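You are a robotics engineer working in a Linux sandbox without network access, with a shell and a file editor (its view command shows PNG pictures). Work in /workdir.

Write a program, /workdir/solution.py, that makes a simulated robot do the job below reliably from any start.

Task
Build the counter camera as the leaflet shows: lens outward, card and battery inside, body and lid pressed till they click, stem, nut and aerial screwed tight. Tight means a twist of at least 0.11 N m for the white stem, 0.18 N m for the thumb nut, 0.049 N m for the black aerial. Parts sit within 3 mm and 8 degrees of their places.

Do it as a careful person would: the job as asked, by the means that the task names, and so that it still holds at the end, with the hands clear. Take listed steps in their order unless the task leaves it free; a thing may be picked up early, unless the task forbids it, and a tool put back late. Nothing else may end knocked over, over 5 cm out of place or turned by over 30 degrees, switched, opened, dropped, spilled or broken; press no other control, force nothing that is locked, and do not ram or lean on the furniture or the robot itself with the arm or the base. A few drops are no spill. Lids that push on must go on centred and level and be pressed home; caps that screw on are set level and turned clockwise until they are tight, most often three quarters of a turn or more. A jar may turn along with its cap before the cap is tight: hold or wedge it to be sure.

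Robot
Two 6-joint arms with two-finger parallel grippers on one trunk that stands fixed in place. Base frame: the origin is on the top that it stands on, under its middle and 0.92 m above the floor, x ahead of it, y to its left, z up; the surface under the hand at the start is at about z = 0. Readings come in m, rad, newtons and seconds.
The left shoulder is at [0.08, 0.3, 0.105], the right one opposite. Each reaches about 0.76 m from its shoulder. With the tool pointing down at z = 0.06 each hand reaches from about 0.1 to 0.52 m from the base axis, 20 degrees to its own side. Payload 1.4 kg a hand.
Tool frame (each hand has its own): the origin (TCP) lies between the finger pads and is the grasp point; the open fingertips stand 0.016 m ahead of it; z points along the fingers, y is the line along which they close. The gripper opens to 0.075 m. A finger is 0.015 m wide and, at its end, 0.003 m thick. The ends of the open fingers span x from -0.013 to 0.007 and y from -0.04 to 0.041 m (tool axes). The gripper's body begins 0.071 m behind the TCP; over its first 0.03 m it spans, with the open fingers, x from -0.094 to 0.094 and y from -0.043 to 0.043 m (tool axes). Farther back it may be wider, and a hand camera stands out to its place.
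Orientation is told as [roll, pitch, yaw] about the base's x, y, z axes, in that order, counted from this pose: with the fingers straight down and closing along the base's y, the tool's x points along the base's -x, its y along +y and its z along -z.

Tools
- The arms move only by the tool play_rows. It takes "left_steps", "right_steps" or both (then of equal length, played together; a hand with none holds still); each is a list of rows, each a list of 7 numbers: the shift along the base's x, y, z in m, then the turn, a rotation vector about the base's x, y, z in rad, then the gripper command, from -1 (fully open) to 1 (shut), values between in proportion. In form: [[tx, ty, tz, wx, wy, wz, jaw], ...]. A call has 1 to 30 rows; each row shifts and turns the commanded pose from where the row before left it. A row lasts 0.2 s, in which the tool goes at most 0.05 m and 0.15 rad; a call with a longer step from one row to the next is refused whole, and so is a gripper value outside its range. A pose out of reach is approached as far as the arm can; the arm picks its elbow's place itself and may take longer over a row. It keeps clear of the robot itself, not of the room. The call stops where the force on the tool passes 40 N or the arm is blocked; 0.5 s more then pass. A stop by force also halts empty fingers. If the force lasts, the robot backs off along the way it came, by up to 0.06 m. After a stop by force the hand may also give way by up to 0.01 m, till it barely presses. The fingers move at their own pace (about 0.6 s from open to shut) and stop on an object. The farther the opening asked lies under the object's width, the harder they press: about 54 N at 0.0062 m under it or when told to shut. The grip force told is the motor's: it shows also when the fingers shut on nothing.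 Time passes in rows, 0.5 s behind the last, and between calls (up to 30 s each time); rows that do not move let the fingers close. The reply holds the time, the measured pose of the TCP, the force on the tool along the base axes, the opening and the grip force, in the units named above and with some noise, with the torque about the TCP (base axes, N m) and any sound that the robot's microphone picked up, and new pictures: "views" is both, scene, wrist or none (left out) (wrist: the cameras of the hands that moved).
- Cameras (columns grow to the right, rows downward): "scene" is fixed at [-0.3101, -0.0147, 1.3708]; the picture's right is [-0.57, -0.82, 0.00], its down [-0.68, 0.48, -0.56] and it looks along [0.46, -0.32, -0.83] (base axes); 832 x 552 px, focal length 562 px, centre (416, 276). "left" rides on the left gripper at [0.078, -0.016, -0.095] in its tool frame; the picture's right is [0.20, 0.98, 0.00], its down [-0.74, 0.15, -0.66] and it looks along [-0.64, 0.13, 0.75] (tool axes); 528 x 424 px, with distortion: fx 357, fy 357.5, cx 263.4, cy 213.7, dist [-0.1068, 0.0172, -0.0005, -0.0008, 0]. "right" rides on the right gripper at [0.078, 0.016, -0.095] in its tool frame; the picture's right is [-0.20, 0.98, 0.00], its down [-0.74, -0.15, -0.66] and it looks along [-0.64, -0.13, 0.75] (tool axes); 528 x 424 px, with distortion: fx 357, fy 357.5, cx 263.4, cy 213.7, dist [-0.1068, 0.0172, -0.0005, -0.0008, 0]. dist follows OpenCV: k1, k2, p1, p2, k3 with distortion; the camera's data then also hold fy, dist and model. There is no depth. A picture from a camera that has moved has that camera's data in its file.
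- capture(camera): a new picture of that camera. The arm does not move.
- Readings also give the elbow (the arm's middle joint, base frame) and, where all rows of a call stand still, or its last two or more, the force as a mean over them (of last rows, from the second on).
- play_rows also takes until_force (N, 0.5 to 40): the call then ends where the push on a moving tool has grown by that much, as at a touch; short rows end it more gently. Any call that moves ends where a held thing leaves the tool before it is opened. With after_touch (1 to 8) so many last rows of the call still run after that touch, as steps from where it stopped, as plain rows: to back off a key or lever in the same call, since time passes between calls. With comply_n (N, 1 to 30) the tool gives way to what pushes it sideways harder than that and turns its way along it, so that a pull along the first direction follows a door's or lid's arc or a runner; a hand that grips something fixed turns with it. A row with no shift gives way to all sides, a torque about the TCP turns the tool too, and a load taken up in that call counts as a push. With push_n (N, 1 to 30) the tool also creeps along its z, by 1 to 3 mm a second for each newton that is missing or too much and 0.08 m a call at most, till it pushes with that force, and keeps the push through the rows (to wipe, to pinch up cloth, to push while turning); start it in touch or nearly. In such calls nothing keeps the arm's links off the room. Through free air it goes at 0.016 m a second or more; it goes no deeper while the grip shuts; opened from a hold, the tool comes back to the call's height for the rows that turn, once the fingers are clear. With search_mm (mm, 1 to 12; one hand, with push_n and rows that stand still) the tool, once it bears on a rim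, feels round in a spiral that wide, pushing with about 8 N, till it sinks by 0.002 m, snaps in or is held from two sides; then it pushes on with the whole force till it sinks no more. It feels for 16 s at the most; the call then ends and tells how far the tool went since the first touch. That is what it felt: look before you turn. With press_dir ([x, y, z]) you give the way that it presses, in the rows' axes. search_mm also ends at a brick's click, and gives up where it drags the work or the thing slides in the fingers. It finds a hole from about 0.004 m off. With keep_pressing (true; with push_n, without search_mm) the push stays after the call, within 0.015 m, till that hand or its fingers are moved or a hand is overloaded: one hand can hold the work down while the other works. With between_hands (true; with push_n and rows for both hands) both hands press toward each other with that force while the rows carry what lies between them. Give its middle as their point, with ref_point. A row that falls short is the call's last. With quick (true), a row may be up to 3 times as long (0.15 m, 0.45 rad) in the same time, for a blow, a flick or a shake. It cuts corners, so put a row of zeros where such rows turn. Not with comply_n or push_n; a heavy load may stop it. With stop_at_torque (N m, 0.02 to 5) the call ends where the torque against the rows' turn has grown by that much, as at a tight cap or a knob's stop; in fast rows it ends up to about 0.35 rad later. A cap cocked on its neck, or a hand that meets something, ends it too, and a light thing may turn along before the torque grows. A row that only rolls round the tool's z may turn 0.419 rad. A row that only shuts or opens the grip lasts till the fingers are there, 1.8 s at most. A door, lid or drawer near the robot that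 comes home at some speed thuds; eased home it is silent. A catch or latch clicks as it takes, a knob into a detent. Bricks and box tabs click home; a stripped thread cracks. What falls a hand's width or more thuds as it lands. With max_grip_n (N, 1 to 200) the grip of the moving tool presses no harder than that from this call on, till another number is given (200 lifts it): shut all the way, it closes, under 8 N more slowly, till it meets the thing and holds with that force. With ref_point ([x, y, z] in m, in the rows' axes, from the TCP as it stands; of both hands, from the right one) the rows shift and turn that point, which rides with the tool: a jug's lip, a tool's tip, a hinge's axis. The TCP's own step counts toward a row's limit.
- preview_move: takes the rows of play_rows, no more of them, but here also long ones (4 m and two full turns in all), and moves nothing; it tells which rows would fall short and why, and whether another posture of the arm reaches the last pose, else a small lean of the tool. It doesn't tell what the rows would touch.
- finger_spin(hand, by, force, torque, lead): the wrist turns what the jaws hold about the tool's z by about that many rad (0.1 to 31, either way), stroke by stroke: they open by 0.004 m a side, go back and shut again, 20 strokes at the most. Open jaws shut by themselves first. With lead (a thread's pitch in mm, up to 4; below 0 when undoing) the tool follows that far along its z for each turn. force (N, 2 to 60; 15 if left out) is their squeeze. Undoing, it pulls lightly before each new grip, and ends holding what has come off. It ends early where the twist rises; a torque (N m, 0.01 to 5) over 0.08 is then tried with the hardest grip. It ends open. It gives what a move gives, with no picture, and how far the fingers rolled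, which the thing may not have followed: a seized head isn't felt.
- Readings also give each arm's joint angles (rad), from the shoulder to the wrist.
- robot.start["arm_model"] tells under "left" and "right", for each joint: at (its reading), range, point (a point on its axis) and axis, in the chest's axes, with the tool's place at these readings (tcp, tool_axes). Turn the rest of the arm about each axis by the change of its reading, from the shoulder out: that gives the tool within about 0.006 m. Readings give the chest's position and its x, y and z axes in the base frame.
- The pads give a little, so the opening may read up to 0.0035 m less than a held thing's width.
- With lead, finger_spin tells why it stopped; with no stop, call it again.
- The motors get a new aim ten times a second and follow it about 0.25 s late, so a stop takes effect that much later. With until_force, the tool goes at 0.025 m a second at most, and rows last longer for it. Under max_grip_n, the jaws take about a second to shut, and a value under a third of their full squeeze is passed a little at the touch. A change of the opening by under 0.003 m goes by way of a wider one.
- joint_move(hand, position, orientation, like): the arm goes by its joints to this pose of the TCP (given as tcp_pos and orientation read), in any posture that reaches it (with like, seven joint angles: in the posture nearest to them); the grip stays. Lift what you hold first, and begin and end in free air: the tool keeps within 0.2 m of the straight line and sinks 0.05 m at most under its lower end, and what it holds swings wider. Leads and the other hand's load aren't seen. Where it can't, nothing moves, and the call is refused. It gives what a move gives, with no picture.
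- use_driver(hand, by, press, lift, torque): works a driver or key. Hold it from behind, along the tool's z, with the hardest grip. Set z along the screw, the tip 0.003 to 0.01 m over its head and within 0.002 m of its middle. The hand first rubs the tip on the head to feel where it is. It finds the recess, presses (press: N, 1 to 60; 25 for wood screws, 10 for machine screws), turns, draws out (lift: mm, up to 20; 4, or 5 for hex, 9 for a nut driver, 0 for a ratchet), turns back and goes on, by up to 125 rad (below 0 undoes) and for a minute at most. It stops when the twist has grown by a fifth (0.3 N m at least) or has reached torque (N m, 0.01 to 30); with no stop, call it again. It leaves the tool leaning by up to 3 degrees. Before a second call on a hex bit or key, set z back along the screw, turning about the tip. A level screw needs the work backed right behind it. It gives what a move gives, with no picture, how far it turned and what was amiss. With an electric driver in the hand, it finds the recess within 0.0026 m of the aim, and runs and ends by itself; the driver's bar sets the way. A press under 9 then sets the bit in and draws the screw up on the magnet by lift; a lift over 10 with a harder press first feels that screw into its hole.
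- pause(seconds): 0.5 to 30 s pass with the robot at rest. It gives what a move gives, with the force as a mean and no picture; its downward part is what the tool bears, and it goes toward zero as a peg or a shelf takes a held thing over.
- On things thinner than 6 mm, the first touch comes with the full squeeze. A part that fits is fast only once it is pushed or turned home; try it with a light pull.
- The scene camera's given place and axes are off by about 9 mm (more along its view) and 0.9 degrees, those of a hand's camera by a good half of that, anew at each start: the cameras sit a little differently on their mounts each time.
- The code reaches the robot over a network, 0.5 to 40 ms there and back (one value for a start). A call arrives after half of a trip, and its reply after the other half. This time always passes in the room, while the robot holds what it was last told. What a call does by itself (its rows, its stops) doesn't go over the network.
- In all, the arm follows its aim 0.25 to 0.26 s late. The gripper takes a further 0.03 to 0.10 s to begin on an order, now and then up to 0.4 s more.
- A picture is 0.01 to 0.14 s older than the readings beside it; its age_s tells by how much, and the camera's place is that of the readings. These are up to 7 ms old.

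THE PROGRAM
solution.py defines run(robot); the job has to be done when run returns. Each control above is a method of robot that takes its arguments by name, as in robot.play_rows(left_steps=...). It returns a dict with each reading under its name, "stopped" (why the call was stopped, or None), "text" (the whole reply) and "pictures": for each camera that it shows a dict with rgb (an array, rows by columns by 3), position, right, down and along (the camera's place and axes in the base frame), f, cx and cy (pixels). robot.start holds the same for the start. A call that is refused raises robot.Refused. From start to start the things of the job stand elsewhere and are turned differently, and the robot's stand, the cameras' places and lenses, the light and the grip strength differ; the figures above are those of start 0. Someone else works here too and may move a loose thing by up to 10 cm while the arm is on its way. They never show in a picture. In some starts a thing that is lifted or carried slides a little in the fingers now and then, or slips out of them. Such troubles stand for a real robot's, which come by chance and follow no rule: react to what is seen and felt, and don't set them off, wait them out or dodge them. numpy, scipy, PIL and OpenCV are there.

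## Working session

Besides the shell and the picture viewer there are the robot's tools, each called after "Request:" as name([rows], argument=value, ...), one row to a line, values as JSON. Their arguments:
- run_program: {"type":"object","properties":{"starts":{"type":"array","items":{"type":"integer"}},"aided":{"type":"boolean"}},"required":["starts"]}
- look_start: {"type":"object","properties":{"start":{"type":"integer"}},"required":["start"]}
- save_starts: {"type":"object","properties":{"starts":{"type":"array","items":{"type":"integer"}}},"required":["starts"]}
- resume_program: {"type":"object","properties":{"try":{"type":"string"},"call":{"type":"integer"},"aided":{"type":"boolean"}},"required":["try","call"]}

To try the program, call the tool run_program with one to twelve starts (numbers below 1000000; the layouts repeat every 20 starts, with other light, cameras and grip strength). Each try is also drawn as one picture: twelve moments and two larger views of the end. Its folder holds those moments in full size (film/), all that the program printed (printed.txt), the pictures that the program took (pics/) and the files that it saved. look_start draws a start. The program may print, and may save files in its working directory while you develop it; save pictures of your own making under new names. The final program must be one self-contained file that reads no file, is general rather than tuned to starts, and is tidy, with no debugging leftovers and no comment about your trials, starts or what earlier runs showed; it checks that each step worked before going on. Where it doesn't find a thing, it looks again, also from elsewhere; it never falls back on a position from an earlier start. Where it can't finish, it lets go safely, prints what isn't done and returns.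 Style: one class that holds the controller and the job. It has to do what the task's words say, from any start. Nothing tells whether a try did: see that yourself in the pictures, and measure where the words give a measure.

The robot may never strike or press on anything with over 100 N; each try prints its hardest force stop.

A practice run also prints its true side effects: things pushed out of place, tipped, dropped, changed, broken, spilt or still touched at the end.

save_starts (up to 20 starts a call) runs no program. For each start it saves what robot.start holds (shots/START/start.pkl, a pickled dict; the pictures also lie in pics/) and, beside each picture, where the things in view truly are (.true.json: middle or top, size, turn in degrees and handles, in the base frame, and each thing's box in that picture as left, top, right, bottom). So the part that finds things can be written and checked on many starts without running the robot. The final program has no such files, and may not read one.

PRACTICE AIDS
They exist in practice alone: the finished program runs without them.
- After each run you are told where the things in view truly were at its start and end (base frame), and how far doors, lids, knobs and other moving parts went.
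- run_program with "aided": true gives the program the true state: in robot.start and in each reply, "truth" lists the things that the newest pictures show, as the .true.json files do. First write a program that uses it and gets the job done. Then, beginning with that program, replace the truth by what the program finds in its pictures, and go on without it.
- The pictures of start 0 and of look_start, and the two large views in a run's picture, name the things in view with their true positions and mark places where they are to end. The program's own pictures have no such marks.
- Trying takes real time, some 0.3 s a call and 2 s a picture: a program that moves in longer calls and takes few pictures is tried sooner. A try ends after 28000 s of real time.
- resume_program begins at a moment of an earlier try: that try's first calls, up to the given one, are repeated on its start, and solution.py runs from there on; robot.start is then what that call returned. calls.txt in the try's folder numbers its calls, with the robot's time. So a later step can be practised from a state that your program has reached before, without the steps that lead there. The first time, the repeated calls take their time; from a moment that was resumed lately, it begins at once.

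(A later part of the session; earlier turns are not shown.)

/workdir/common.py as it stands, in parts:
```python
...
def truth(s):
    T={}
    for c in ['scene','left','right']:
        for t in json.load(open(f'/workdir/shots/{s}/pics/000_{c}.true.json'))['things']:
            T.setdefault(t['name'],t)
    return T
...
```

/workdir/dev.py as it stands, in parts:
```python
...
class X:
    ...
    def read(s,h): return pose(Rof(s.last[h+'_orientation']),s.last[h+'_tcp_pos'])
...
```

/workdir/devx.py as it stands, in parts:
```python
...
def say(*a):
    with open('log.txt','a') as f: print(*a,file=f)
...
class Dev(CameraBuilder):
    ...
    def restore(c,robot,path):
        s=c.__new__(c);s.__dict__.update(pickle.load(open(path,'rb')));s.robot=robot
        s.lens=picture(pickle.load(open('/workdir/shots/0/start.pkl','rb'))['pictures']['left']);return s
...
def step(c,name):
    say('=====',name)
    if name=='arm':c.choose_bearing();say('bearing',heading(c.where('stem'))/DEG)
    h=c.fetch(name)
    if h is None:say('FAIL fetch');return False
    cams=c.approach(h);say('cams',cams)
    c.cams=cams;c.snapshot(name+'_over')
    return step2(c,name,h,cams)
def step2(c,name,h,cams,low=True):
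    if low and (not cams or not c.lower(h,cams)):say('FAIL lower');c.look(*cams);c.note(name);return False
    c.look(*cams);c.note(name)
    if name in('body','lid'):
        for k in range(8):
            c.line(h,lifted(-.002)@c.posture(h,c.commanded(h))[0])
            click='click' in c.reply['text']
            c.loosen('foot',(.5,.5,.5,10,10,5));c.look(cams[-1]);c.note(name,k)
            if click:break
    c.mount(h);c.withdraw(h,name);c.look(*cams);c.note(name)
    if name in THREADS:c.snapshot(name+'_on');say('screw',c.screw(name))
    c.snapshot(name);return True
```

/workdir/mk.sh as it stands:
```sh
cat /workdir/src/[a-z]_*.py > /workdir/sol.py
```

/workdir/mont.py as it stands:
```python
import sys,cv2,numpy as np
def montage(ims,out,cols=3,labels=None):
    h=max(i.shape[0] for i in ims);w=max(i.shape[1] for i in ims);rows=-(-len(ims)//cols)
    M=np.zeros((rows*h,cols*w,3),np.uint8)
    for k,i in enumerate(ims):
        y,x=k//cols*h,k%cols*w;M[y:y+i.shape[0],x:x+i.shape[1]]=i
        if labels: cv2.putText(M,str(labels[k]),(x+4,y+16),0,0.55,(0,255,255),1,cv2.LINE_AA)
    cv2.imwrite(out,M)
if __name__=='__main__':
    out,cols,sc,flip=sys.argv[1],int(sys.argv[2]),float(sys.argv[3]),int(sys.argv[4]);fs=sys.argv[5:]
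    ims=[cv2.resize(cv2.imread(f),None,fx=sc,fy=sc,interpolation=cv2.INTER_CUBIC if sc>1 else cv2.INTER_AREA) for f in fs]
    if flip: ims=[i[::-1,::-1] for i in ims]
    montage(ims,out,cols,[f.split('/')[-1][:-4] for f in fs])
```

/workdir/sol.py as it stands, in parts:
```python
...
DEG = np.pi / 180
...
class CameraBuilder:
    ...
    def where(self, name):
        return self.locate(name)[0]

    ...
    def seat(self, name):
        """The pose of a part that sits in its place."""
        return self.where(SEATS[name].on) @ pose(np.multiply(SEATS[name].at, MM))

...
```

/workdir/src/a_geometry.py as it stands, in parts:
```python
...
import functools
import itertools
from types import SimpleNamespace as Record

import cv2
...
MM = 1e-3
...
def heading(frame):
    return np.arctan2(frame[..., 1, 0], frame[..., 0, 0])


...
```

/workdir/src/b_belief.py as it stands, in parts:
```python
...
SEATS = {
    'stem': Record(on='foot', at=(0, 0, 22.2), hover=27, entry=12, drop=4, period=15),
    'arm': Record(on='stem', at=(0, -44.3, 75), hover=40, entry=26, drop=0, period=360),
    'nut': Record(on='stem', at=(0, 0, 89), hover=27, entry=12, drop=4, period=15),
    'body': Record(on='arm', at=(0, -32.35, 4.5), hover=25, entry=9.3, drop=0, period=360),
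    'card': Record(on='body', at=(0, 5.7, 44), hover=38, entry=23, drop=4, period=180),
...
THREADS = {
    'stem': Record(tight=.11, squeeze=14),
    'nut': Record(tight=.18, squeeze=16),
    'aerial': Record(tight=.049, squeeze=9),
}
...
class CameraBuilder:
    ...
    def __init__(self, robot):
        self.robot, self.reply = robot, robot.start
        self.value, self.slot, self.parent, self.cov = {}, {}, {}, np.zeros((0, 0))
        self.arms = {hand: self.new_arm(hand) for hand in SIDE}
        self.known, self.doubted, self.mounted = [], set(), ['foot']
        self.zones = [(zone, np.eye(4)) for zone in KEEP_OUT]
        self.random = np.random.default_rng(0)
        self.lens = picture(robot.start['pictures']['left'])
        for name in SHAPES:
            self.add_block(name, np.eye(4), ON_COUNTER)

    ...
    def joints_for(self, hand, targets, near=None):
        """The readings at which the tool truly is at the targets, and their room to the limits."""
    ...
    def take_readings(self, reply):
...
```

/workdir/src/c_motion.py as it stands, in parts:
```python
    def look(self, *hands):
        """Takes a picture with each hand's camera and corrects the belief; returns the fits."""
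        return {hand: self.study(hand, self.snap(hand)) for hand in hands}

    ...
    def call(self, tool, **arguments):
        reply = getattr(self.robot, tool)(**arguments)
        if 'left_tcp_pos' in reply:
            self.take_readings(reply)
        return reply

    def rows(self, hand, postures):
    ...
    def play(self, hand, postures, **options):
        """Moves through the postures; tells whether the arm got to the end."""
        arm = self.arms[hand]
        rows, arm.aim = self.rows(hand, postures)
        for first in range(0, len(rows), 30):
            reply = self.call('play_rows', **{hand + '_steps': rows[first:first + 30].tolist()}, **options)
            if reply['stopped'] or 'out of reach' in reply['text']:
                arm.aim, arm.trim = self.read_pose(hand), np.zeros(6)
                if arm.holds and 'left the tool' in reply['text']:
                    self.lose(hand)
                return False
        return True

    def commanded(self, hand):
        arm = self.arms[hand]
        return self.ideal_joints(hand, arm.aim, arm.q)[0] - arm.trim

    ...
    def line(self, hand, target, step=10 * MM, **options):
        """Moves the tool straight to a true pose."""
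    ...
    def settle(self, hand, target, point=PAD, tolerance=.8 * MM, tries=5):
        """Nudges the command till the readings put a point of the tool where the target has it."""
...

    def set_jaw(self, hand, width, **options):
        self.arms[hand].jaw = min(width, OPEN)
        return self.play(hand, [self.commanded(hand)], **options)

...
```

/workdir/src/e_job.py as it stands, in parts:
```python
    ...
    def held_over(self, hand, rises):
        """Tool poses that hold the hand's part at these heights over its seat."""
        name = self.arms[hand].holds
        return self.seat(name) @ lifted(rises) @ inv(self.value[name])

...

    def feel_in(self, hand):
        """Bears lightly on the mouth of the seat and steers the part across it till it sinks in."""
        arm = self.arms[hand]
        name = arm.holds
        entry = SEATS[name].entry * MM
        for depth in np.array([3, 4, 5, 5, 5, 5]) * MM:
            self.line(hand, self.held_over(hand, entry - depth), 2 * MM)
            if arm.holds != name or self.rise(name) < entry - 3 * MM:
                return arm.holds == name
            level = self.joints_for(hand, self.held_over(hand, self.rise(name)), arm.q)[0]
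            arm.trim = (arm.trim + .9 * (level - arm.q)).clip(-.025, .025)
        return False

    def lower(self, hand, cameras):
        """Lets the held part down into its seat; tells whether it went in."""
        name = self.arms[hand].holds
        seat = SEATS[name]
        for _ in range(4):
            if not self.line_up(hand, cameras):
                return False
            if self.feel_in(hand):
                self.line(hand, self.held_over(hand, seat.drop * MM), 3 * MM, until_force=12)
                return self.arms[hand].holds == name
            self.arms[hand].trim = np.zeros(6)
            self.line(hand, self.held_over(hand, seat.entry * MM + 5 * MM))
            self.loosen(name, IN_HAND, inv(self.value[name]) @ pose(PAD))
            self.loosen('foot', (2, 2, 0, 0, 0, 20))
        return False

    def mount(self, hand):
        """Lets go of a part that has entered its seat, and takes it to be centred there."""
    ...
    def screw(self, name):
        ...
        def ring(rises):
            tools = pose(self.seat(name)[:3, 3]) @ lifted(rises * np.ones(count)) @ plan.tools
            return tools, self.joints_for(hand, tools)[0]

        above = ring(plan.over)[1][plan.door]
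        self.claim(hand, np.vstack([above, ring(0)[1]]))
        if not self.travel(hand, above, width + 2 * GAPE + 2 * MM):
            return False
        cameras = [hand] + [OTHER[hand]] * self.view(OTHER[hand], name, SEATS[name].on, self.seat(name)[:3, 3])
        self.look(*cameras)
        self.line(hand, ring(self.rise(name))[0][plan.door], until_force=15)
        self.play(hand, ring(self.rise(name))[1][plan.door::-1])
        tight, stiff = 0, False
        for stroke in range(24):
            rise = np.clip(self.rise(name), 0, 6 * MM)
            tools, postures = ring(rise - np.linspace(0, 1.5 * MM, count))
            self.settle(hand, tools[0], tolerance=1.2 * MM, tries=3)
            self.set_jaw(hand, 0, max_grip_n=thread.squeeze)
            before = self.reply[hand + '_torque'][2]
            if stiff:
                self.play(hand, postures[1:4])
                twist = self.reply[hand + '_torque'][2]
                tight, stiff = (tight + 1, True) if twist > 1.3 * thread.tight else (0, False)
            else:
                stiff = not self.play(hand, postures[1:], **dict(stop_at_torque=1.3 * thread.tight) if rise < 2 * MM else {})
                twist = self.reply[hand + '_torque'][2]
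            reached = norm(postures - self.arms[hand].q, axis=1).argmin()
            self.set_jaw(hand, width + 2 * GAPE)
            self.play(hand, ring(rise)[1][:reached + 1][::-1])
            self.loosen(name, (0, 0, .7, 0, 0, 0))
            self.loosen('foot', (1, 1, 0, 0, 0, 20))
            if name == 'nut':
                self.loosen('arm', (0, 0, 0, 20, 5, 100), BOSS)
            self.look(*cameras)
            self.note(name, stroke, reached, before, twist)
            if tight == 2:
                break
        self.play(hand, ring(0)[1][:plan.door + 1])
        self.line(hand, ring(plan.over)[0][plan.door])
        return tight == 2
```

```bash
cd /workdir; f=runs/010_start12/log.txt; awk '/NOTE nut 15 /,/NOTE nut 19 /' $f | grep -v "look\|NOTE\|pause" | grep "g1[0-9]" | cut -c1-200; echo; awk '/snapshot body_over/,/snapshot body call/' $f | grep -v "look\|NOTE" | tail -n 16 | cut -c1-200; echo;  awk '/snapshot battery_over/,/feel False/' $f | grep -v "NOTE" | tail -n 14 | cut -c1-200; grep snapshot $f | tr '\n' ' '
```

```text
#427 t575 play_r l n1 [328.6  11.7 117.4] F[-1.  0. -0.] M-0.01 w29.1 g14 {'max_grip_n': 16} 
#428 t578 play_r l n18 [332.1  10.2 117.7] F[ 1.  0. -0.] M-0.06 w27.1 g14 {'stop_at_torque': 0.234} stopped in row 9 (left hand): the torque grew by the amount asked; the commanded pose is now the me
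#434 t584 play_r l n1 [329.5  12.1 122. ] F[ 3. -3.  1.] M0.01 w28.8 g14 {'max_grip_n': 16} 
#435 t586 play_r l n6 [336.1   8.3 122.2] F[ 1. -2.  0.] M0.05 w28.2 g14  
#441 t592 play_r l n1 [328.6  12.  122.7] F[ 0. -0.  1.] M0.05 w29.3 g13 {'max_grip_n': 16} 
#442 t594 play_r l n18 [333.   11.6 122.8] F[-1.  0. -1.] M-0.08 w27.1 g13 {'stop_at_torque': 0.234} stopped in row 5 (left hand): the torque grew by the amount asked; the commanded pose is now the me
#449 t600 play_r l n1 [329.1  11.8 122.5] F[-0. -0. -0.] M0.00 w29.3 g14 {'max_grip_n': 16} 
#450 t602 play_r l n6 [338.2   7.3 123. ] F[ 3. -5.  2.] M-0.04 w26.2 g15  

    arm bel [318.4  54.2 104.6] yaw -165.2 tilt 0.4 | true ([0.319, 0.054, 0.104], -165.0, 0)
#518 t678 play_r r n3 [310.9  82.9 148.7] F[ 0.  1. -0.] M-0.01 w55.7 g46  
#519 t678 play_r r n1 [311.2  82.4 147.7] F[-1. -1. -2.] M-0.04 w55.7 g46  
feel True 2
#520 t679 play_r r n2 [311.3  83.  144.4] F[1. 1. 3.] M-0.02 w55.7 g46 {'until_force': 12} 
#523 t681 play_r r n1 [310.9  83.3 144.8] F[3. 2. 3.] M0.04 w55.7 g46  
#525 t682 play_r r n1 [311.3  83.4 144.6] F[0. 0. 3.] M-0.01 w55.7 g45  
#527 t683 play_r r n1 [311.2  83.4 144.5] F[0. 0. 4.] M0.00 w55.7 g46  
#529 t684 play_r r n1 [310.9  82.9 143.6] F[0. 1. 2.] M0.02 w55.7 g46  heard: snap
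#531 t685 play_r r n1 [310.3  82.6 143.6] F[2. 1. 4.] M0.25 w55.7 g46  
#533 t686 play_r r n1 [310.3  82.8 143.9] F[ 0. -0.  3.] M0.18 w55.7 g46  
#535 t688 play_r r n1 [309.6  83.3 143.5] F[ 2. -0.  6.] M0.31 w55.7 g46  
#537 t689 play_r r n1 [310.   83.  143.5] F[1. 1. 7.] M0.25 w55.7 g45  
#539 t690 play_r r n1 [310.   83.  138.1] F[-0. -0.  0.] M-0.01 w62.7 g0  
#540 t692 play_r r n6 [310.6  84.8 187.9] F[-0. -0.  0.] M0.02 w62.7 g0  
=== snapshot body call 542

#605 t767 play_r l n1 [303.2 100.7 224. ] F[ 2. -1.  2.] M-0.01 w33.5 g29  
#606 t768 play_r l n1 [303.6 101.  224.4] F[-0.  0. -2.] M-0.04 w33.5 g29  
#607   look l body:140/81/0 batt:58/93/0 bloc:87/78/1
#608   look r righ:107/95/0 body:136/82/3 arm:50/73/1 batt:51/89/3 boar:36/93/0 nut:52/80/0 card:21/87/0 aeri:61/99/0
#609 t770 play_r l n1 [304.7 100.  224.5] F[-1.  0. -3.] M-0.02 w33.5 g29  
    battery bel [304.6 101.2 202.6] yaw -165.5 tilt 1.0 | true ([0.306, 0.101, 0.202], 13.0, 1)
    body bel [309.1  85.3 140.3] yaw -165.4 tilt 0.9 | true ([0.311, 0.085, 0.139], -165.0, 0)
#610 t771 play_r l n4 [304.8  99.9 221.2] F[ 1. -0.  2.] M0.01 w33.5 g30  
#611 t772 play_r l n1 [304.6  99.9 221. ] F[0. 0. 2.] M0.01 w33.5 g29  
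#612 t772 play_r l n1 [304.7 100.4 220.7] F[-3.  0. -2.] M0.04 w33.5 g29  
#613 t773 play_r l n1 [304.7 100.  220.7] F[-1.  1.  0.] M0.08 w33.5 g29  
#614 t774 play_r l n1 [304.7 100.  220.7] F[-1.  0.  0.] M0.03 w33.5 g29  
#615 t774 play_r l n1 [304.9 100.  220.8] F[-1.  1. -1.] M-0.02 w33.5 g29  
feel False 6
=== snapshot nut_on call 304 === snapshot nut call 487 === snapshot body_over call 500 === snapshot body call 542 === snapshot card_over call 554 === snapshot card call 582 === snapshot battery_over call 596 
```

```bash
cd /workdir; python3 - <<'E'
import cv2,numpy as np
d='runs/010_start12/'
a=cv2.imread(d+'ov_607_l.jpg');b=cv2.imread(d+'ov_608_r.jpg')
cv2.imwrite('/tmp/m.png',np.hstack([a[250:848,200:850],b[250:848,200:850]]))
E
```

```text
(no output)
```

View /tmp/m.png

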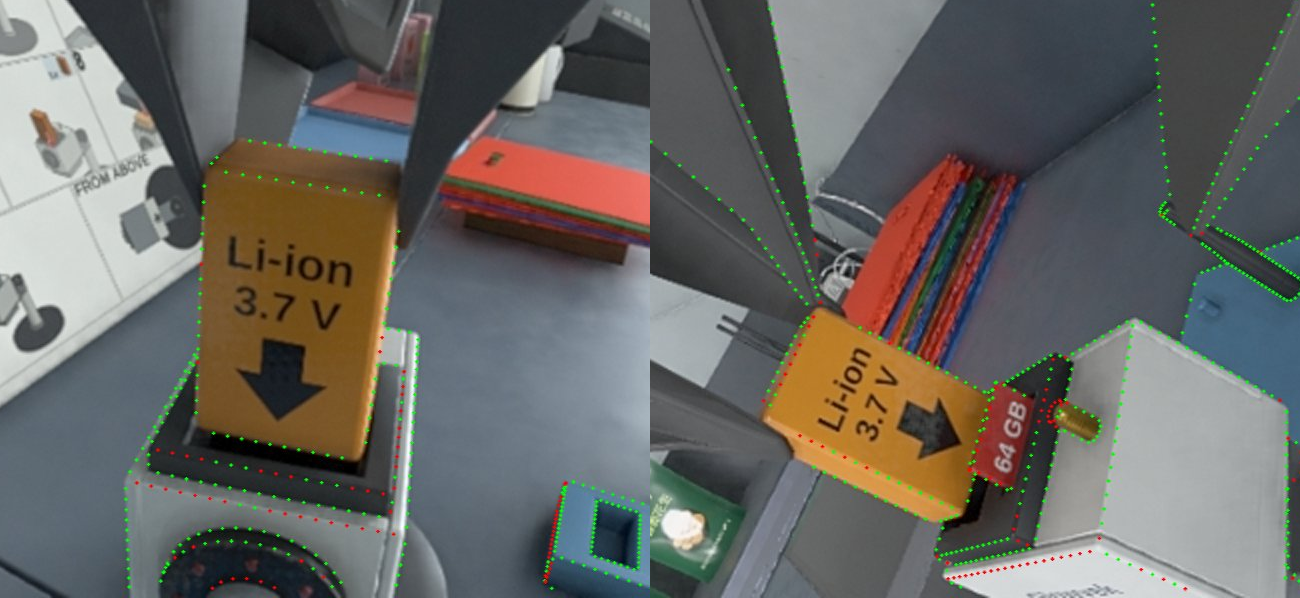

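```bash
cd /workdir; export OMP_NUM_THREADS=1; cat > /tmp/a.py <<'E'
import sys;sys.path.insert(0,'/workdir')
from devx import *
os.chdir('/tmp')
for name in ('body','card','battery'):
    c=Dev.restore(None,f'/workdir/runs/010_start12/snap_{name}_over.pkl');h=c.parent[name]
    T=c.where(h);print(name,'closing axis heading %.1f'%(np.arctan2(T[1,1],T[0,1])/DEG),'incl %.1f'%(T[2,1]/DEG),'belief yaw %.1f'%(heading(c.where(name))/DEG),'true',c.truth[name]['yaw'],c.truth[name]['tilt'],'width',c.arms[h].width)
E
python3 /tmp/a.py; awk '/===== battery/,/battery_over/' runs/010_start12/log.txt | cut -c1-150
```

```text
body closing axis heading -166.5 incl 1.4 belief yaw -166.4 true -166.0 2 width 0.0557
card closing axis heading 101.5 incl 2.2 belief yaw -168.6 true -169.0 5 width 0.0012
battery closing axis heading 14.2 incl 0.3 belief yaw -165.4 true 14.0 1 width 0.0335
===== battery
#583 t738 play_r r n18 [ 332.6 -374.8  235.3] F[-0.  1.  1.] M-0.03 w8.5 g0  
#584 t745 play_r l n27 [ 180.7 -161.6   78.9] F[-0.  4. -2.] M0.01 w50.9 g0  
#585   look l left:96/90/0 batt:61/92/0
#586 t746 play_r l n1 [ 180.8 -161.5   79.6] F[-1.  1. -2.] M-0.02 w50.9 g0  
#587 t748 play_r l n3 [ 181.4 -162.    55.8] F[ 0. -0. -1.] M0.05 w50.9 g0 {'until_force': 15} 
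#588   look l left:96/89/0 batt:57/91/1
#589 t748 play_r l n1 [ 181.8 -160.5   49.9] F[-0. -2.  0.] M0.01 w50.9 g0  
#590 t749 play_r l n1 [ 182.4 -160.4   50.3] F[-0.  1.  0.] M0.04 w50.9 g0  
#591 t750 play_r l n1 [ 183.3 -160.4   50.6] F[-2.  0. -0.] M0.00 w50.9 g0  
#592 t751 play_r l n1 [ 183.7 -161.    50.9] F[-0.  1. -1.] M0.03 w33.5 g29 {'max_grip_n': 30} 
#593 t753 play_r l n3 [ 184.8 -159.8   74.4] F[-0. -5. -0.] M0.02 w33.5 g29  
#594 t757 play_r l n16 [301.8  99.6 235.9] F[ 0. -1.  1.] M0.01 w33.5 g29  
#595   look l body:120/89/2 batt:55/90/1w bloc:67/98/2
#596 t762 play_r r n14 [337.   30.9 210. ] F[-2. -0. -1.] M-0.04 w74.7 g0  
cams ['left', 'right']
=== snapshot battery_over call 596
```

```bash
cd /workdir; export OMP_NUM_THREADS=1; python3 - <<'E'
p='src/b_belief.py';s=open(p).read()
s=s.replace("at=(0, -32.35, 4.5), hover=25, entry=9.3","at=(0, -32.35, 5.8), hover=24, entry=8")
s=s.replace("        self.random =","        self.sounds = []\n        self.random =")
s=s.replace("'stem': Record(tight=.11, squeeze=14)","'stem': Record(tight=.11, squeeze=18)").replace("tight=.18, squeeze=16","tight=.18, squeeze=22").replace("tight=.049, squeeze=9","tight=.049, squeeze=12")
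open(p,'w').write(s)
p='src/c_motion.py';s=open(p).read()
s=s.replace("""            self.take_readings(reply)
""","""            self.take_readings(reply)
            self.sounds += re.findall(r'heard: (.*)', reply['text'])
""")
s=s.replace("if reply['stopped'] or 'out of reach' in reply['text']:","if reply['stopped'] or 'out of reach' in reply['text'] or 'push_n' in options:")
s=s.replace('''    def set_jaw(''','''    def push(self, hand, force, **options):
        """Bears straight down with that force."""
        self.play(hand, [self.commanded(hand)], push_n=force, press_dir=[0, 0, -1], **options)

    def set_jaw(''')
open(p,'w').write(s)
p='src/a_geometry.py';s=open(p).read()
s=s.replace("import itertools\n","import itertools\nimport re\n");open(p,'w').write(s)
p='src/e_job.py';s=open(p).read()
a=s.index("    def feel_in");b=s.index("    def lower")
s=s[:a]+'''    def feel_in(self, hand):
        """Bears lightly on the mouth of the seat and feels around on it till the part sinks in."""
        arm = self.arms[hand]
        name = arm.holds
        entry = SEATS[name].entry * MM
        for depth in (3 * MM, 5 * MM):
            self.line(hand, self.held_over(hand, entry - depth), 2 * MM)
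            if arm.holds != name or self.rise(name) < entry - 3 * MM:
                return arm.holds == name
            level = self.joints_for(hand, self.held_over(hand, self.rise(name)), arm.q)[0]
            arm.trim = (arm.trim + .9 * (level - arm.q)).clip(-.025, .025)
        self.push(hand, 4, search_mm=4)
        return arm.holds == name and self.rise(name) < entry - 3 * MM

    def press(self, hand):
        """Presses the held part harder and harder till it clicks."""
        for force in (4, 7, 10, 14, 18):
            if self.sounds:
                break
            self.push(hand, force)
        return bool(self.sounds)

'''+s[b:]
s=s.replace("""        seat = SEATS[name]
        for _ in range(4):
""","""        seat, self.sounds = SEATS[name], []
        for _ in range(4):
""")
s=s.replace("""                self.line(hand, self.held_over(hand, seat.drop * MM), 3 * MM, until_force=12)
""","""                if self.rise(name) > seat.drop * MM + MM:
                    self.line(hand, self.held_over(hand, seat.drop * MM), 3 * MM, until_force=12)
""")
a=s.index("        tight, stiff = 0, False");b=s.index("            reached = norm(")
s=s[:a]+'''        tight, squeeze = 0, thread.squeeze
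        for stroke in range(45):
            rise = np.clip(self.rise(name), 0, 8 * MM)
            tools, postures = ring(rise - np.linspace(0, MM, count))
            self.settle(hand, tools[0], tolerance=1.2 * MM, tries=3)
            self.set_jaw(hand, 0, max_grip_n=squeeze)
            before = self.reply[hand + '_torque'][2]
            self.play(hand, postures[1:], stop_at_torque=thread.tight * 1.5)
            stiff, twist = 'torque' in (self.reply['stopped'] or ''), self.reply[hand + '_torque'][2]
'''+s[b:]
s=s.replace("""            if tight == 2:
                break
""","""            tight = tight + 1 if stiff and reached < 4 and self.rise(name) < 1.5 * MM else 0
            if tight == 2:
                break
""")
open(p,'w').write(s)
p='devx.py';s=open(p).read()
a=s.index("        for k in range(8):");b=s.index("    c.mount(h)")
s=s[:a]+"        say('press',c.press(h),c.sounds);c.look(*cams);c.note(name)\n"+s[b:]
s=s.replace("s=c.__new__(c);","s=c.__new__(c);s.sounds=[];")
open(p,'w').write(s)
E
sh mk.sh; cat > solution.py <<'E'
import sys; sys.path.insert(0,'/workdir')
from devx import *
@guard
def run(robot):
    c=Dev.restore(robot,'/workdir/runs/010_start12/snap_battery_over.pkl')
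    if not step2(c,'battery','left',c.cams):return
    for name in ['lid','aerial']:
        if not step(c,name):break
E
```

```text
(no output)
```

Request:
resume_program(try="010_start12", call=596, aided=true)

```text
start 12: the program ran to its end; ended at 834 s after 70 calls; force stops 0; side effects: cam lid is still touched; picture: runs/011_start12/film.png
truly, at the start (base frame, m): round black foot middle [0.33, 0.012, 0.017], turned -70.0 degrees; grey arm middle [0.361, 0.221, 0.015], turned 174.0 degrees; red memory card middle [0.158, -0.07, 0.024], turned -90.0 degrees; white stem middle [0.46, 0.243, 0.059], turned -87.0 degrees; thumb nut middle [0.217, 0.156, 0.008], turned -98.0 degrees; white camera body middle [0.471, -0.118, 0.036], turned 97.0 degrees; grey lid middle [0.151, 0.081, 0.012], turned 180.0 degrees; black aerial middle [0.463, 0.183, 0.052], turned -87.0 degrees; blue parts board middle [0.376, 0.209, 0.01], turned -87.0 degrees; green tray middle [0.527, -0.387, 0.008], turned -90.0 degrees; small green bag middle [0.298, -0.47, 0.049], its own corners [[0.194, -0.388, 0.049], [0.184, -0.538, 0.049], [0.384, -0.551, 0.048], [0.394, -0.401, 0.048]], 100% lying open; small red bag middle [0.296, -0.467, 0.045], its own corners [[0.187, -0.392, 0.044], [0.186, -0.542, 0.045], [0.386, -0.542, 0.044], [0.387, -0.392, 0.044]], 100% lying open; small red bag middle [0.297, -0.469, 0.041], its own corners [[0.187, -0.394, 0.041], [0.188, -0.544, 0.041], [0.388, -0.544, 0.04], [0.387, -0.394, 0.04]], 100% lying open; small blue bag middle [0.294, -0.468, 0.037], its own corners [[0.185, -0.394, 0.037], [0.185, -0.544, 0.036], [0.385, -0.543, 0.036], [0.385, -0.393, 0.036]], 100% lying open; small red bag middle [0.293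, -0.465, 0.033], its own corners [[0.178, -0.399, 0.032], [0.189, -0.548, 0.032], [0.389, -0.533, 0.032], [0.377, -0.384, 0.032]], 100% lying open; small red bag middle [0.294, -0.481, 0.051], its own corners [[0.19, -0.398, 0.051], [0.179, -0.547, 0.051], [0.379, -0.562, 0.05], [0.389, -0.412, 0.051]], 100% lying open
truly, at the end (base frame, m): round black foot middle [0.33, 0.012, 0.017], turned -70.0 degrees; grey arm middle [0.319, 0.054, 0.104], turned -165.0 degrees; red memory card middle [0.311, 0.08, 0.167], turned -165.0 degrees; orange battery middle [0.306, 0.101, 0.155], turned 15.0 degrees; white stem middle [0.33, 0.012, 0.073], turned -101.0 degrees; thumb nut middle [0.33, 0.012, 0.119], turned -121.0 degrees; white camera body middle [0.31, 0.085, 0.14], turned -165.0 degrees; grey lid middle [0.48, 0.184, 0.088], turned -177.0 degrees; black aerial middle [0.469, 0.185, 0.052], turned -90.0 degrees; blue parts board middle [0.376, 0.209, 0.01], turned -87.0 degrees; blue parts block middle [0.184, -0.07, 0.01], turned -90.0 degrees; camera leaflet middle [0.624, -0.078, 0.133], turned -90.0 degrees; spares drawer middle [0.042, 0.09, -0.092], slid to 0.0 (shut 0.0, open 0.25)
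truly, parts that move: spares drawer slides from 0 (shut) to 250 (open) mm: 0 at the start, 0 to 0 on the way, 0 at the end; stationery drawer slides from 0 (shut) to 250 (open) mm: 0 at the start, 0 to 0 on the way, 0 at the end
```

```bash
cd /workdir; f=runs/011_start12/log.txt; grep "push_n\|heard" $f | cut -c1-260;  grep -v "^#\|snapshot\|^left_\|^right_\|^chest" $f | cut -c1-150 | head -70
```

```text
#614 t782 play_r l n1 [304.8 101.1 178.6] F[ 0.  0. -0.] M0.05 w33.7 g29 {'push_n': 4, 'press_dir': [0, 0, -1], 'search_mm': 4} the left tool went since the first touch: [0.0002, 0.0002, -0.042] | stopped in row 1 (left hand): it sank and bears again, or is he
#644 t814 play_r l n1 [307.3  93.5 180.4] F[0. 0. 3.] M0.01 w55.7 g41 {'push_n': 4, 'press_dir': [0, 0, -1]} 
#645 t814 play_r l n1 [307.1  93.5 180.3] F[1. 0. 5.] M0.04 w55.7 g40 {'push_n': 7, 'press_dir': [0, 0, -1]} 
#646 t815 play_r l n1 [307.2  93.6 180.1] F[0. 1. 7.] M0.04 w55.7 g40 {'push_n': 10, 'press_dir': [0, 0, -1]} 
#647 t816 play_r l n1 [307.   93.3 179.6] F[-1.  1.  8.] M-0.04 w55.7 g40 {'push_n': 14, 'press_dir': [0, 0, -1]} 
#648 t816 play_r l n1 [306.8  93.4 179.6] F[-1.  3. 10.] M0.02 w55.7 g40 {'push_n': 18, 'press_dir': [0, 0, -1]} 
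#655 t824 play_r l n13 [474.9 185.1  97.4] F[-3. -0.  8.] M0.01 w55.0 g39  heard: pop
    battery bel [304.7 101.4 203.7] yaw -165.3 tilt 1.3 | true ([0.306, 0.101, 0.203], 13.0, 1)
    body bel [309.1  85.4 140.2] yaw -165.4 tilt 0.9 | true ([0.311, 0.085, 0.139], -165.0, 0)
feel True 3
NOTE battery rise 5.6 | true batt [306, 101, 156] 13.0 1 arm [319, 54, 104] -165.0 0 foot [330, 12, 17] -70.0 0
NOTE battery rise 2.8 | true batt [306, 102, 154] 15.0 0 arm [319, 54, 104] -165.0 0 foot [330, 12, 17] -70.0 0
===== lid
cams ['left', 'right']
    lid bel [306.8  93.8 185.6] yaw -165.5 tilt 0.5 | true ([0.308, 0.094, 0.185], -165.0, 0)
    body bel [309.2  85.2 140.3] yaw -165.4 tilt 0.7 | true ([0.311, 0.085, 0.139], -165.0, 0)
feel True 2
NOTE lid rise 2.1 | true lid [309, 94, 178] -165.0 1 arm [319, 54, 104] -165.0 0 foot [330, 12, 17] -70.0 0
press False []
NOTE lid rise 2.1 | true lid [308, 94, 178] -165.0 3 arm [319, 54, 104] -165.0 0 foot [330, 12, 17] -70.0 0
NOTE lid rise 2.2 | true lid [308, 94, 178] -165.0 0 arm [319, 54, 104] -165.0 0 foot [330, 12, 17] -70.0 0
===== aerial
FAIL fetch
```

```bash
cd /workdir; f=runs/011_start12/log.txt; awk '/^#63[6-9]|^#64|^#65[0-7]/' $f | cut -c1-200; grep snapshot $f | tr '\n' ' '; python3 mont.py /tmp/m.png 2 0.7 0 runs/011_start12/ov_650_r.jpg runs/011_start12/ov_654_r.jpg
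```

```text
#636 t809 play_r l n1 [307.   93.7 187.7] F[ 1. -0.  0.] M0.01 w55.7 g40  
#637   look l body:156/82/1 lid:65/88/0 foot:13/90/3 bloc:105/85/1
#638   look r righ:107/85/0 body:164/83/2 arm:89/87/2 lid:72/92/0 boar:25/78/1 nut:52/75/1 stem:30/94/0 leaf:12/100/0 aeri:63/75/1
#639 t811 play_r l n4 [307.3  94.1 181.8] F[ 2. -2.  2.] M0.07 w55.7 g41  
#640 t812 play_r l n2 [307.5  93.9 180.6] F[ 1. -0.  2.] M0.02 w55.7 g40  
#641 t812 play_r l n1 [307.2  93.5 180.5] F[ 3. -1.  4.] M-0.01 w55.7 g40 {'until_force': 12} 
#642   look l body:139/86/2 lid:65/87/0 foot:20/73/1 bloc:104/93/2
#643   look r righ:107/90/0 body:147/82/1 arm:90/86/1 lid:64/90/0 boar:25/79/1 nut:52/72/1 stem:31/94/0 leaf:12/100/0 aeri:62/75/1
#644 t814 play_r l n1 [307.3  93.5 180.4] F[0. 0. 3.] M0.01 w55.7 g41 {'push_n': 4, 'press_dir': [0, 0, -1]} 
#645 t814 play_r l n1 [307.1  93.5 180.3] F[1. 0. 5.] M0.04 w55.7 g40 {'push_n': 7, 'press_dir': [0, 0, -1]} 
#646 t815 play_r l n1 [307.2  93.6 180.1] F[0. 1. 7.] M0.04 w55.7 g40 {'push_n': 10, 'press_dir': [0, 0, -1]} 
#647 t816 play_r l n1 [307.   93.3 179.6] F[-1.  1.  8.] M-0.04 w55.7 g40 {'push_n': 14, 'press_dir': [0, 0, -1]} 
#648 t816 play_r l n1 [306.8  93.4 179.6] F[-1.  3. 10.] M0.02 w55.7 g40 {'push_n': 18, 'press_dir': [0, 0, -1]} 
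#649   look l body:143/86/2 lid:65/75/0 foot:18/76/3 bloc:87/86/0
#650   look r righ:107/90/0 body:139/79/1 arm:90/87/1 lid:68/88/6 boar:26/80/1 nut:52/72/1 stem:31/94/0 leaf:12/100/0 aeri:63/77/0
#651 t818 play_r l n1 [306.7  93.8 181.7] F[-0. -0.  0.] M0.00 w62.4 g0  
#652 t820 play_r l n3 [306.2  93.8 189.4] F[-1.  0. -1.] M-0.03 w62.4 g0  
#653   look l left:98/91/0 body:117/84/2 lid:81/86/1 foot:12/83/1 bloc:100/87/1
#654   look r righ:107/94/0 body:147/84/1 arm:90/88/0 lid:74/91/1 boar:27/81/1 nut:52/72/1 stem:31/94/0 leaf:12/100/0 aeri:63/74/0
#655 t824 play_r l n13 [474.9 185.1  97.4] F[-3. -0.  8.] M0.01 w55.0 g39  heard: pop
#656   look l left:98/84/0 boar:19/89/18 body:26/88/0 arm:63/43/10! aeri:69/21/5! foot:92/54/3! stem:58/70/3 leaf:52/47/9! nut:27/47/4!
#657 t826 play_r l n3 [478.9 185.   99.4] F[0. 0. 8.] M0.04 w55.0 g40  
=== snapshot battery call 620 === snapshot lid_over call 630 === snapshot lid call 654 
```

View /tmp/m.png

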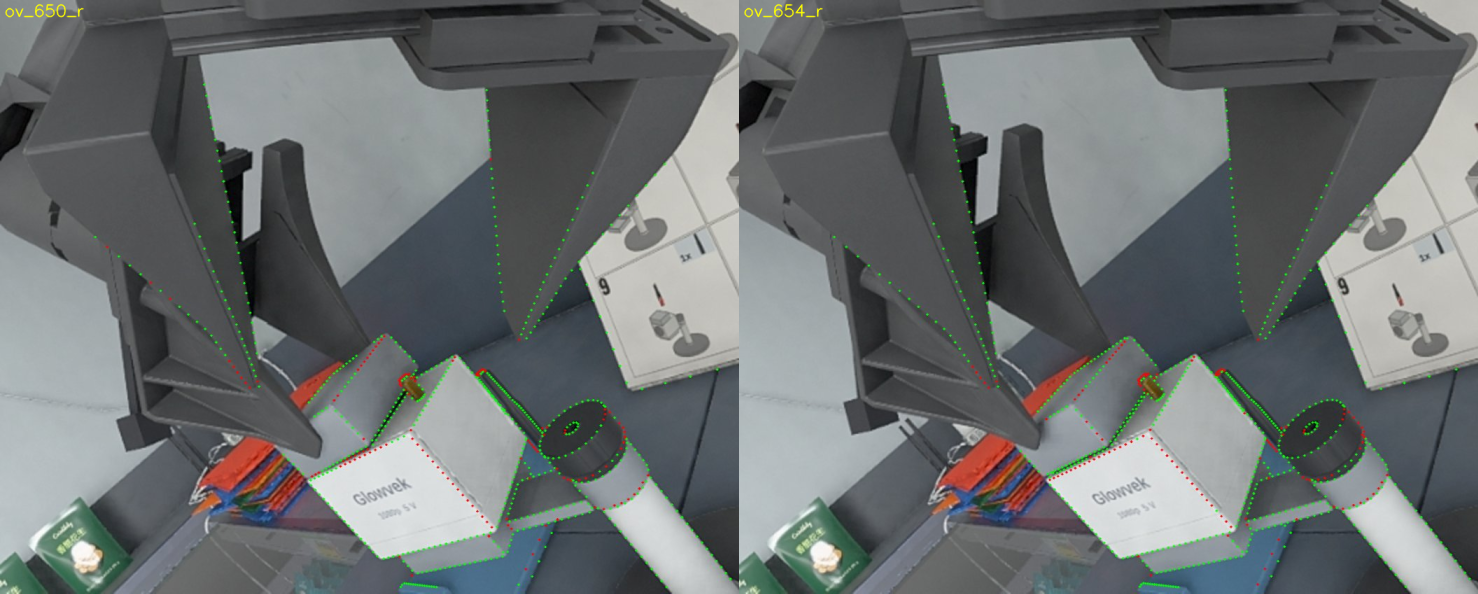

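```bash
cd /workdir; python3 - <<'E'
import numpy as np
for l in open('runs/011_start12/lag.txt'):
    r=l.split()
    if int(r[0]) in(614,617,618,641,644,648,651,652,655,657,658,659):
        v=np.array(r[4:],float);print(r[0],r[1],'cmd',(v[:6]*1e3).round(),'err',((v[6:12]-v[:6])*1e3).round())
E
sed -n '/^644/,/^652/p' runs/011_start12/calls.txt | cut -c1-200 | head -12; awk '/^#658|^#659|^#66[0-3]/' runs/011_start12/log.txt | cut -c1-150
```

```text
614 left cmd [ 594.  -60. 1480. 1244. 1220. -674.] err [   9.  -53.  208. -157.   20.   25.]
617 left cmd [ 604. -113. 1688. 1087. 1240. -649.] err [-1.  1. -2.  5. -1.  2.]
618 left cmd [ 602.  -83. 1548. 1201. 1238. -649.] err [-0. -8.  9. -6.  1. -1.]
641 left cmd [ 615. -101. 1682. 1067. 1237. -624.] err [  1.   6. -15.  13.   4.  -5.]
644 left cmd [ 615. -101. 1682. 1067. 1237. -624.] err [ 0.  0. -7.  5.  3. -5.]
648 left cmd [ 615. -129. 1711. 1035. 1239. -628.] err [ -2. -12.  15. -15.  -2.  -1.]
651 left cmd [ 613. -141. 1726. 1020. 1237. -628.] err [-1. -4. -1.  1.  1.  1.]
652 left cmd [ 611. -116. 1586. 1132. 1237. -629.] err [  4.  12.  59. -34.   2.   3.]
655 left cmd [  135.   458.  1360.  1149.  1050. -1344.] err [ 14. -10. -13. -19. -16.  14.]
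657 left cmd [  131.   460.  1364.  1148.  1059. -1345.] err [ 14. -10. -17. -31. -22.  12.]
659 left cmd [  131.   460.  1365.  1147.  1059. -1346.] err [ 13. -10. -19. -29. -22.  12.]
644 813.5 s play_rows
645 814.3 s play_rows
646 815.0 s play_rows
647 815.8 s play_rows
648 816.5 s play_rows
649 816.5 s capture
650 816.8 s capture
651 818.5 s play_rows
652 819.7 s play_rows
#658   look l left:98/90/0 boar:18/88/2 body:24/91/0 arm:47/70/5 foot:90/57/3 stem:55/79/1 leaf:53/52/3! nut:25/76/2w aeri:67/15/1!
#659 t828 play_r l n3 [478.7 184.7 100. ] F[-1.  0.  8.] M0.02 w55.0 g40  
#660   look l left:98/90/0 boar:18/88/0 body:24/87/0 arm:43/71/0 foot:90/53/1! stem:52/83/0 leaf:53/50/3! nut:23/78/0 aeri:67/12/0!
#661 t830 play_r l n3 [478.9 184.6 100. ] F[-1.  0.  8.] M0.00 w55.0 g40  
#662   look l left:98/90/0 boar:18/88/0 body:24/83/0 arm:43/70/0 foot:90/53/1! stem:52/81/0 leaf:53/52/3! nut:24/79/0 aeri:66/16/0w!
#663 t832 play_r l n3 [478.9 184.7 100. ] F[-0.  0.  8.] M0.02 w55.0 g40  
```

```bash
cd /workdir; ls; wc -l src/*.py devx.py *.py; cat solution.py
```

```text
__pycache__
ba.py
ba2.py
common.py
dev.py
devx.py
fake.py
fing.pkl
fing.py
fit_0.pkl
fit_12.pkl
fit_16.pkl
fit_23.pkl
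fit_8.pkl
fit_9.pkl
kc.py
kin.py
mk.sh
mock.py
models.py
mont.py
pics
rect.py
replay.py
runs
shots
show.py
sol.py
solution.py
src
start0
state.pkl
t1.py
t2.py
tab.py
tk.py
v
vis.py
zoom.py
   427 src/a_geometry.py
   335 src/b_belief.py
   265 src/c_motion.py
   114 src/d_plan.py
   232 src/e_job.py
    88 devx.py
    76 ba.py
    54 ba2.py
    21 common.py
    65 dev.py
    88 devx.py
    47 fake.py
    73 fing.py
    35 kc.py
    38 kin.py
    19 mock.py
    39 models.py
    13 mont.py
    22 rect.py
    11 replay.py
    20 show.py
  1373 sol.py
     8 solution.py
    18 t1.py
    10 t2.py
    12 tab.py
    27 tk.py
    96 vis.py
    12 zoom.py
  3638 total
import sys; sys.path.insert(0,'/workdir')
from devx import *
@guard
def run(robot):
    c=Dev.restore(robot,'/workdir/runs/010_start12/snap_battery_over.pkl')
    if not step2(c,'battery','left',c.cams):return
    for name in ['lid','aerial']:
        if not step(c,name):break
```

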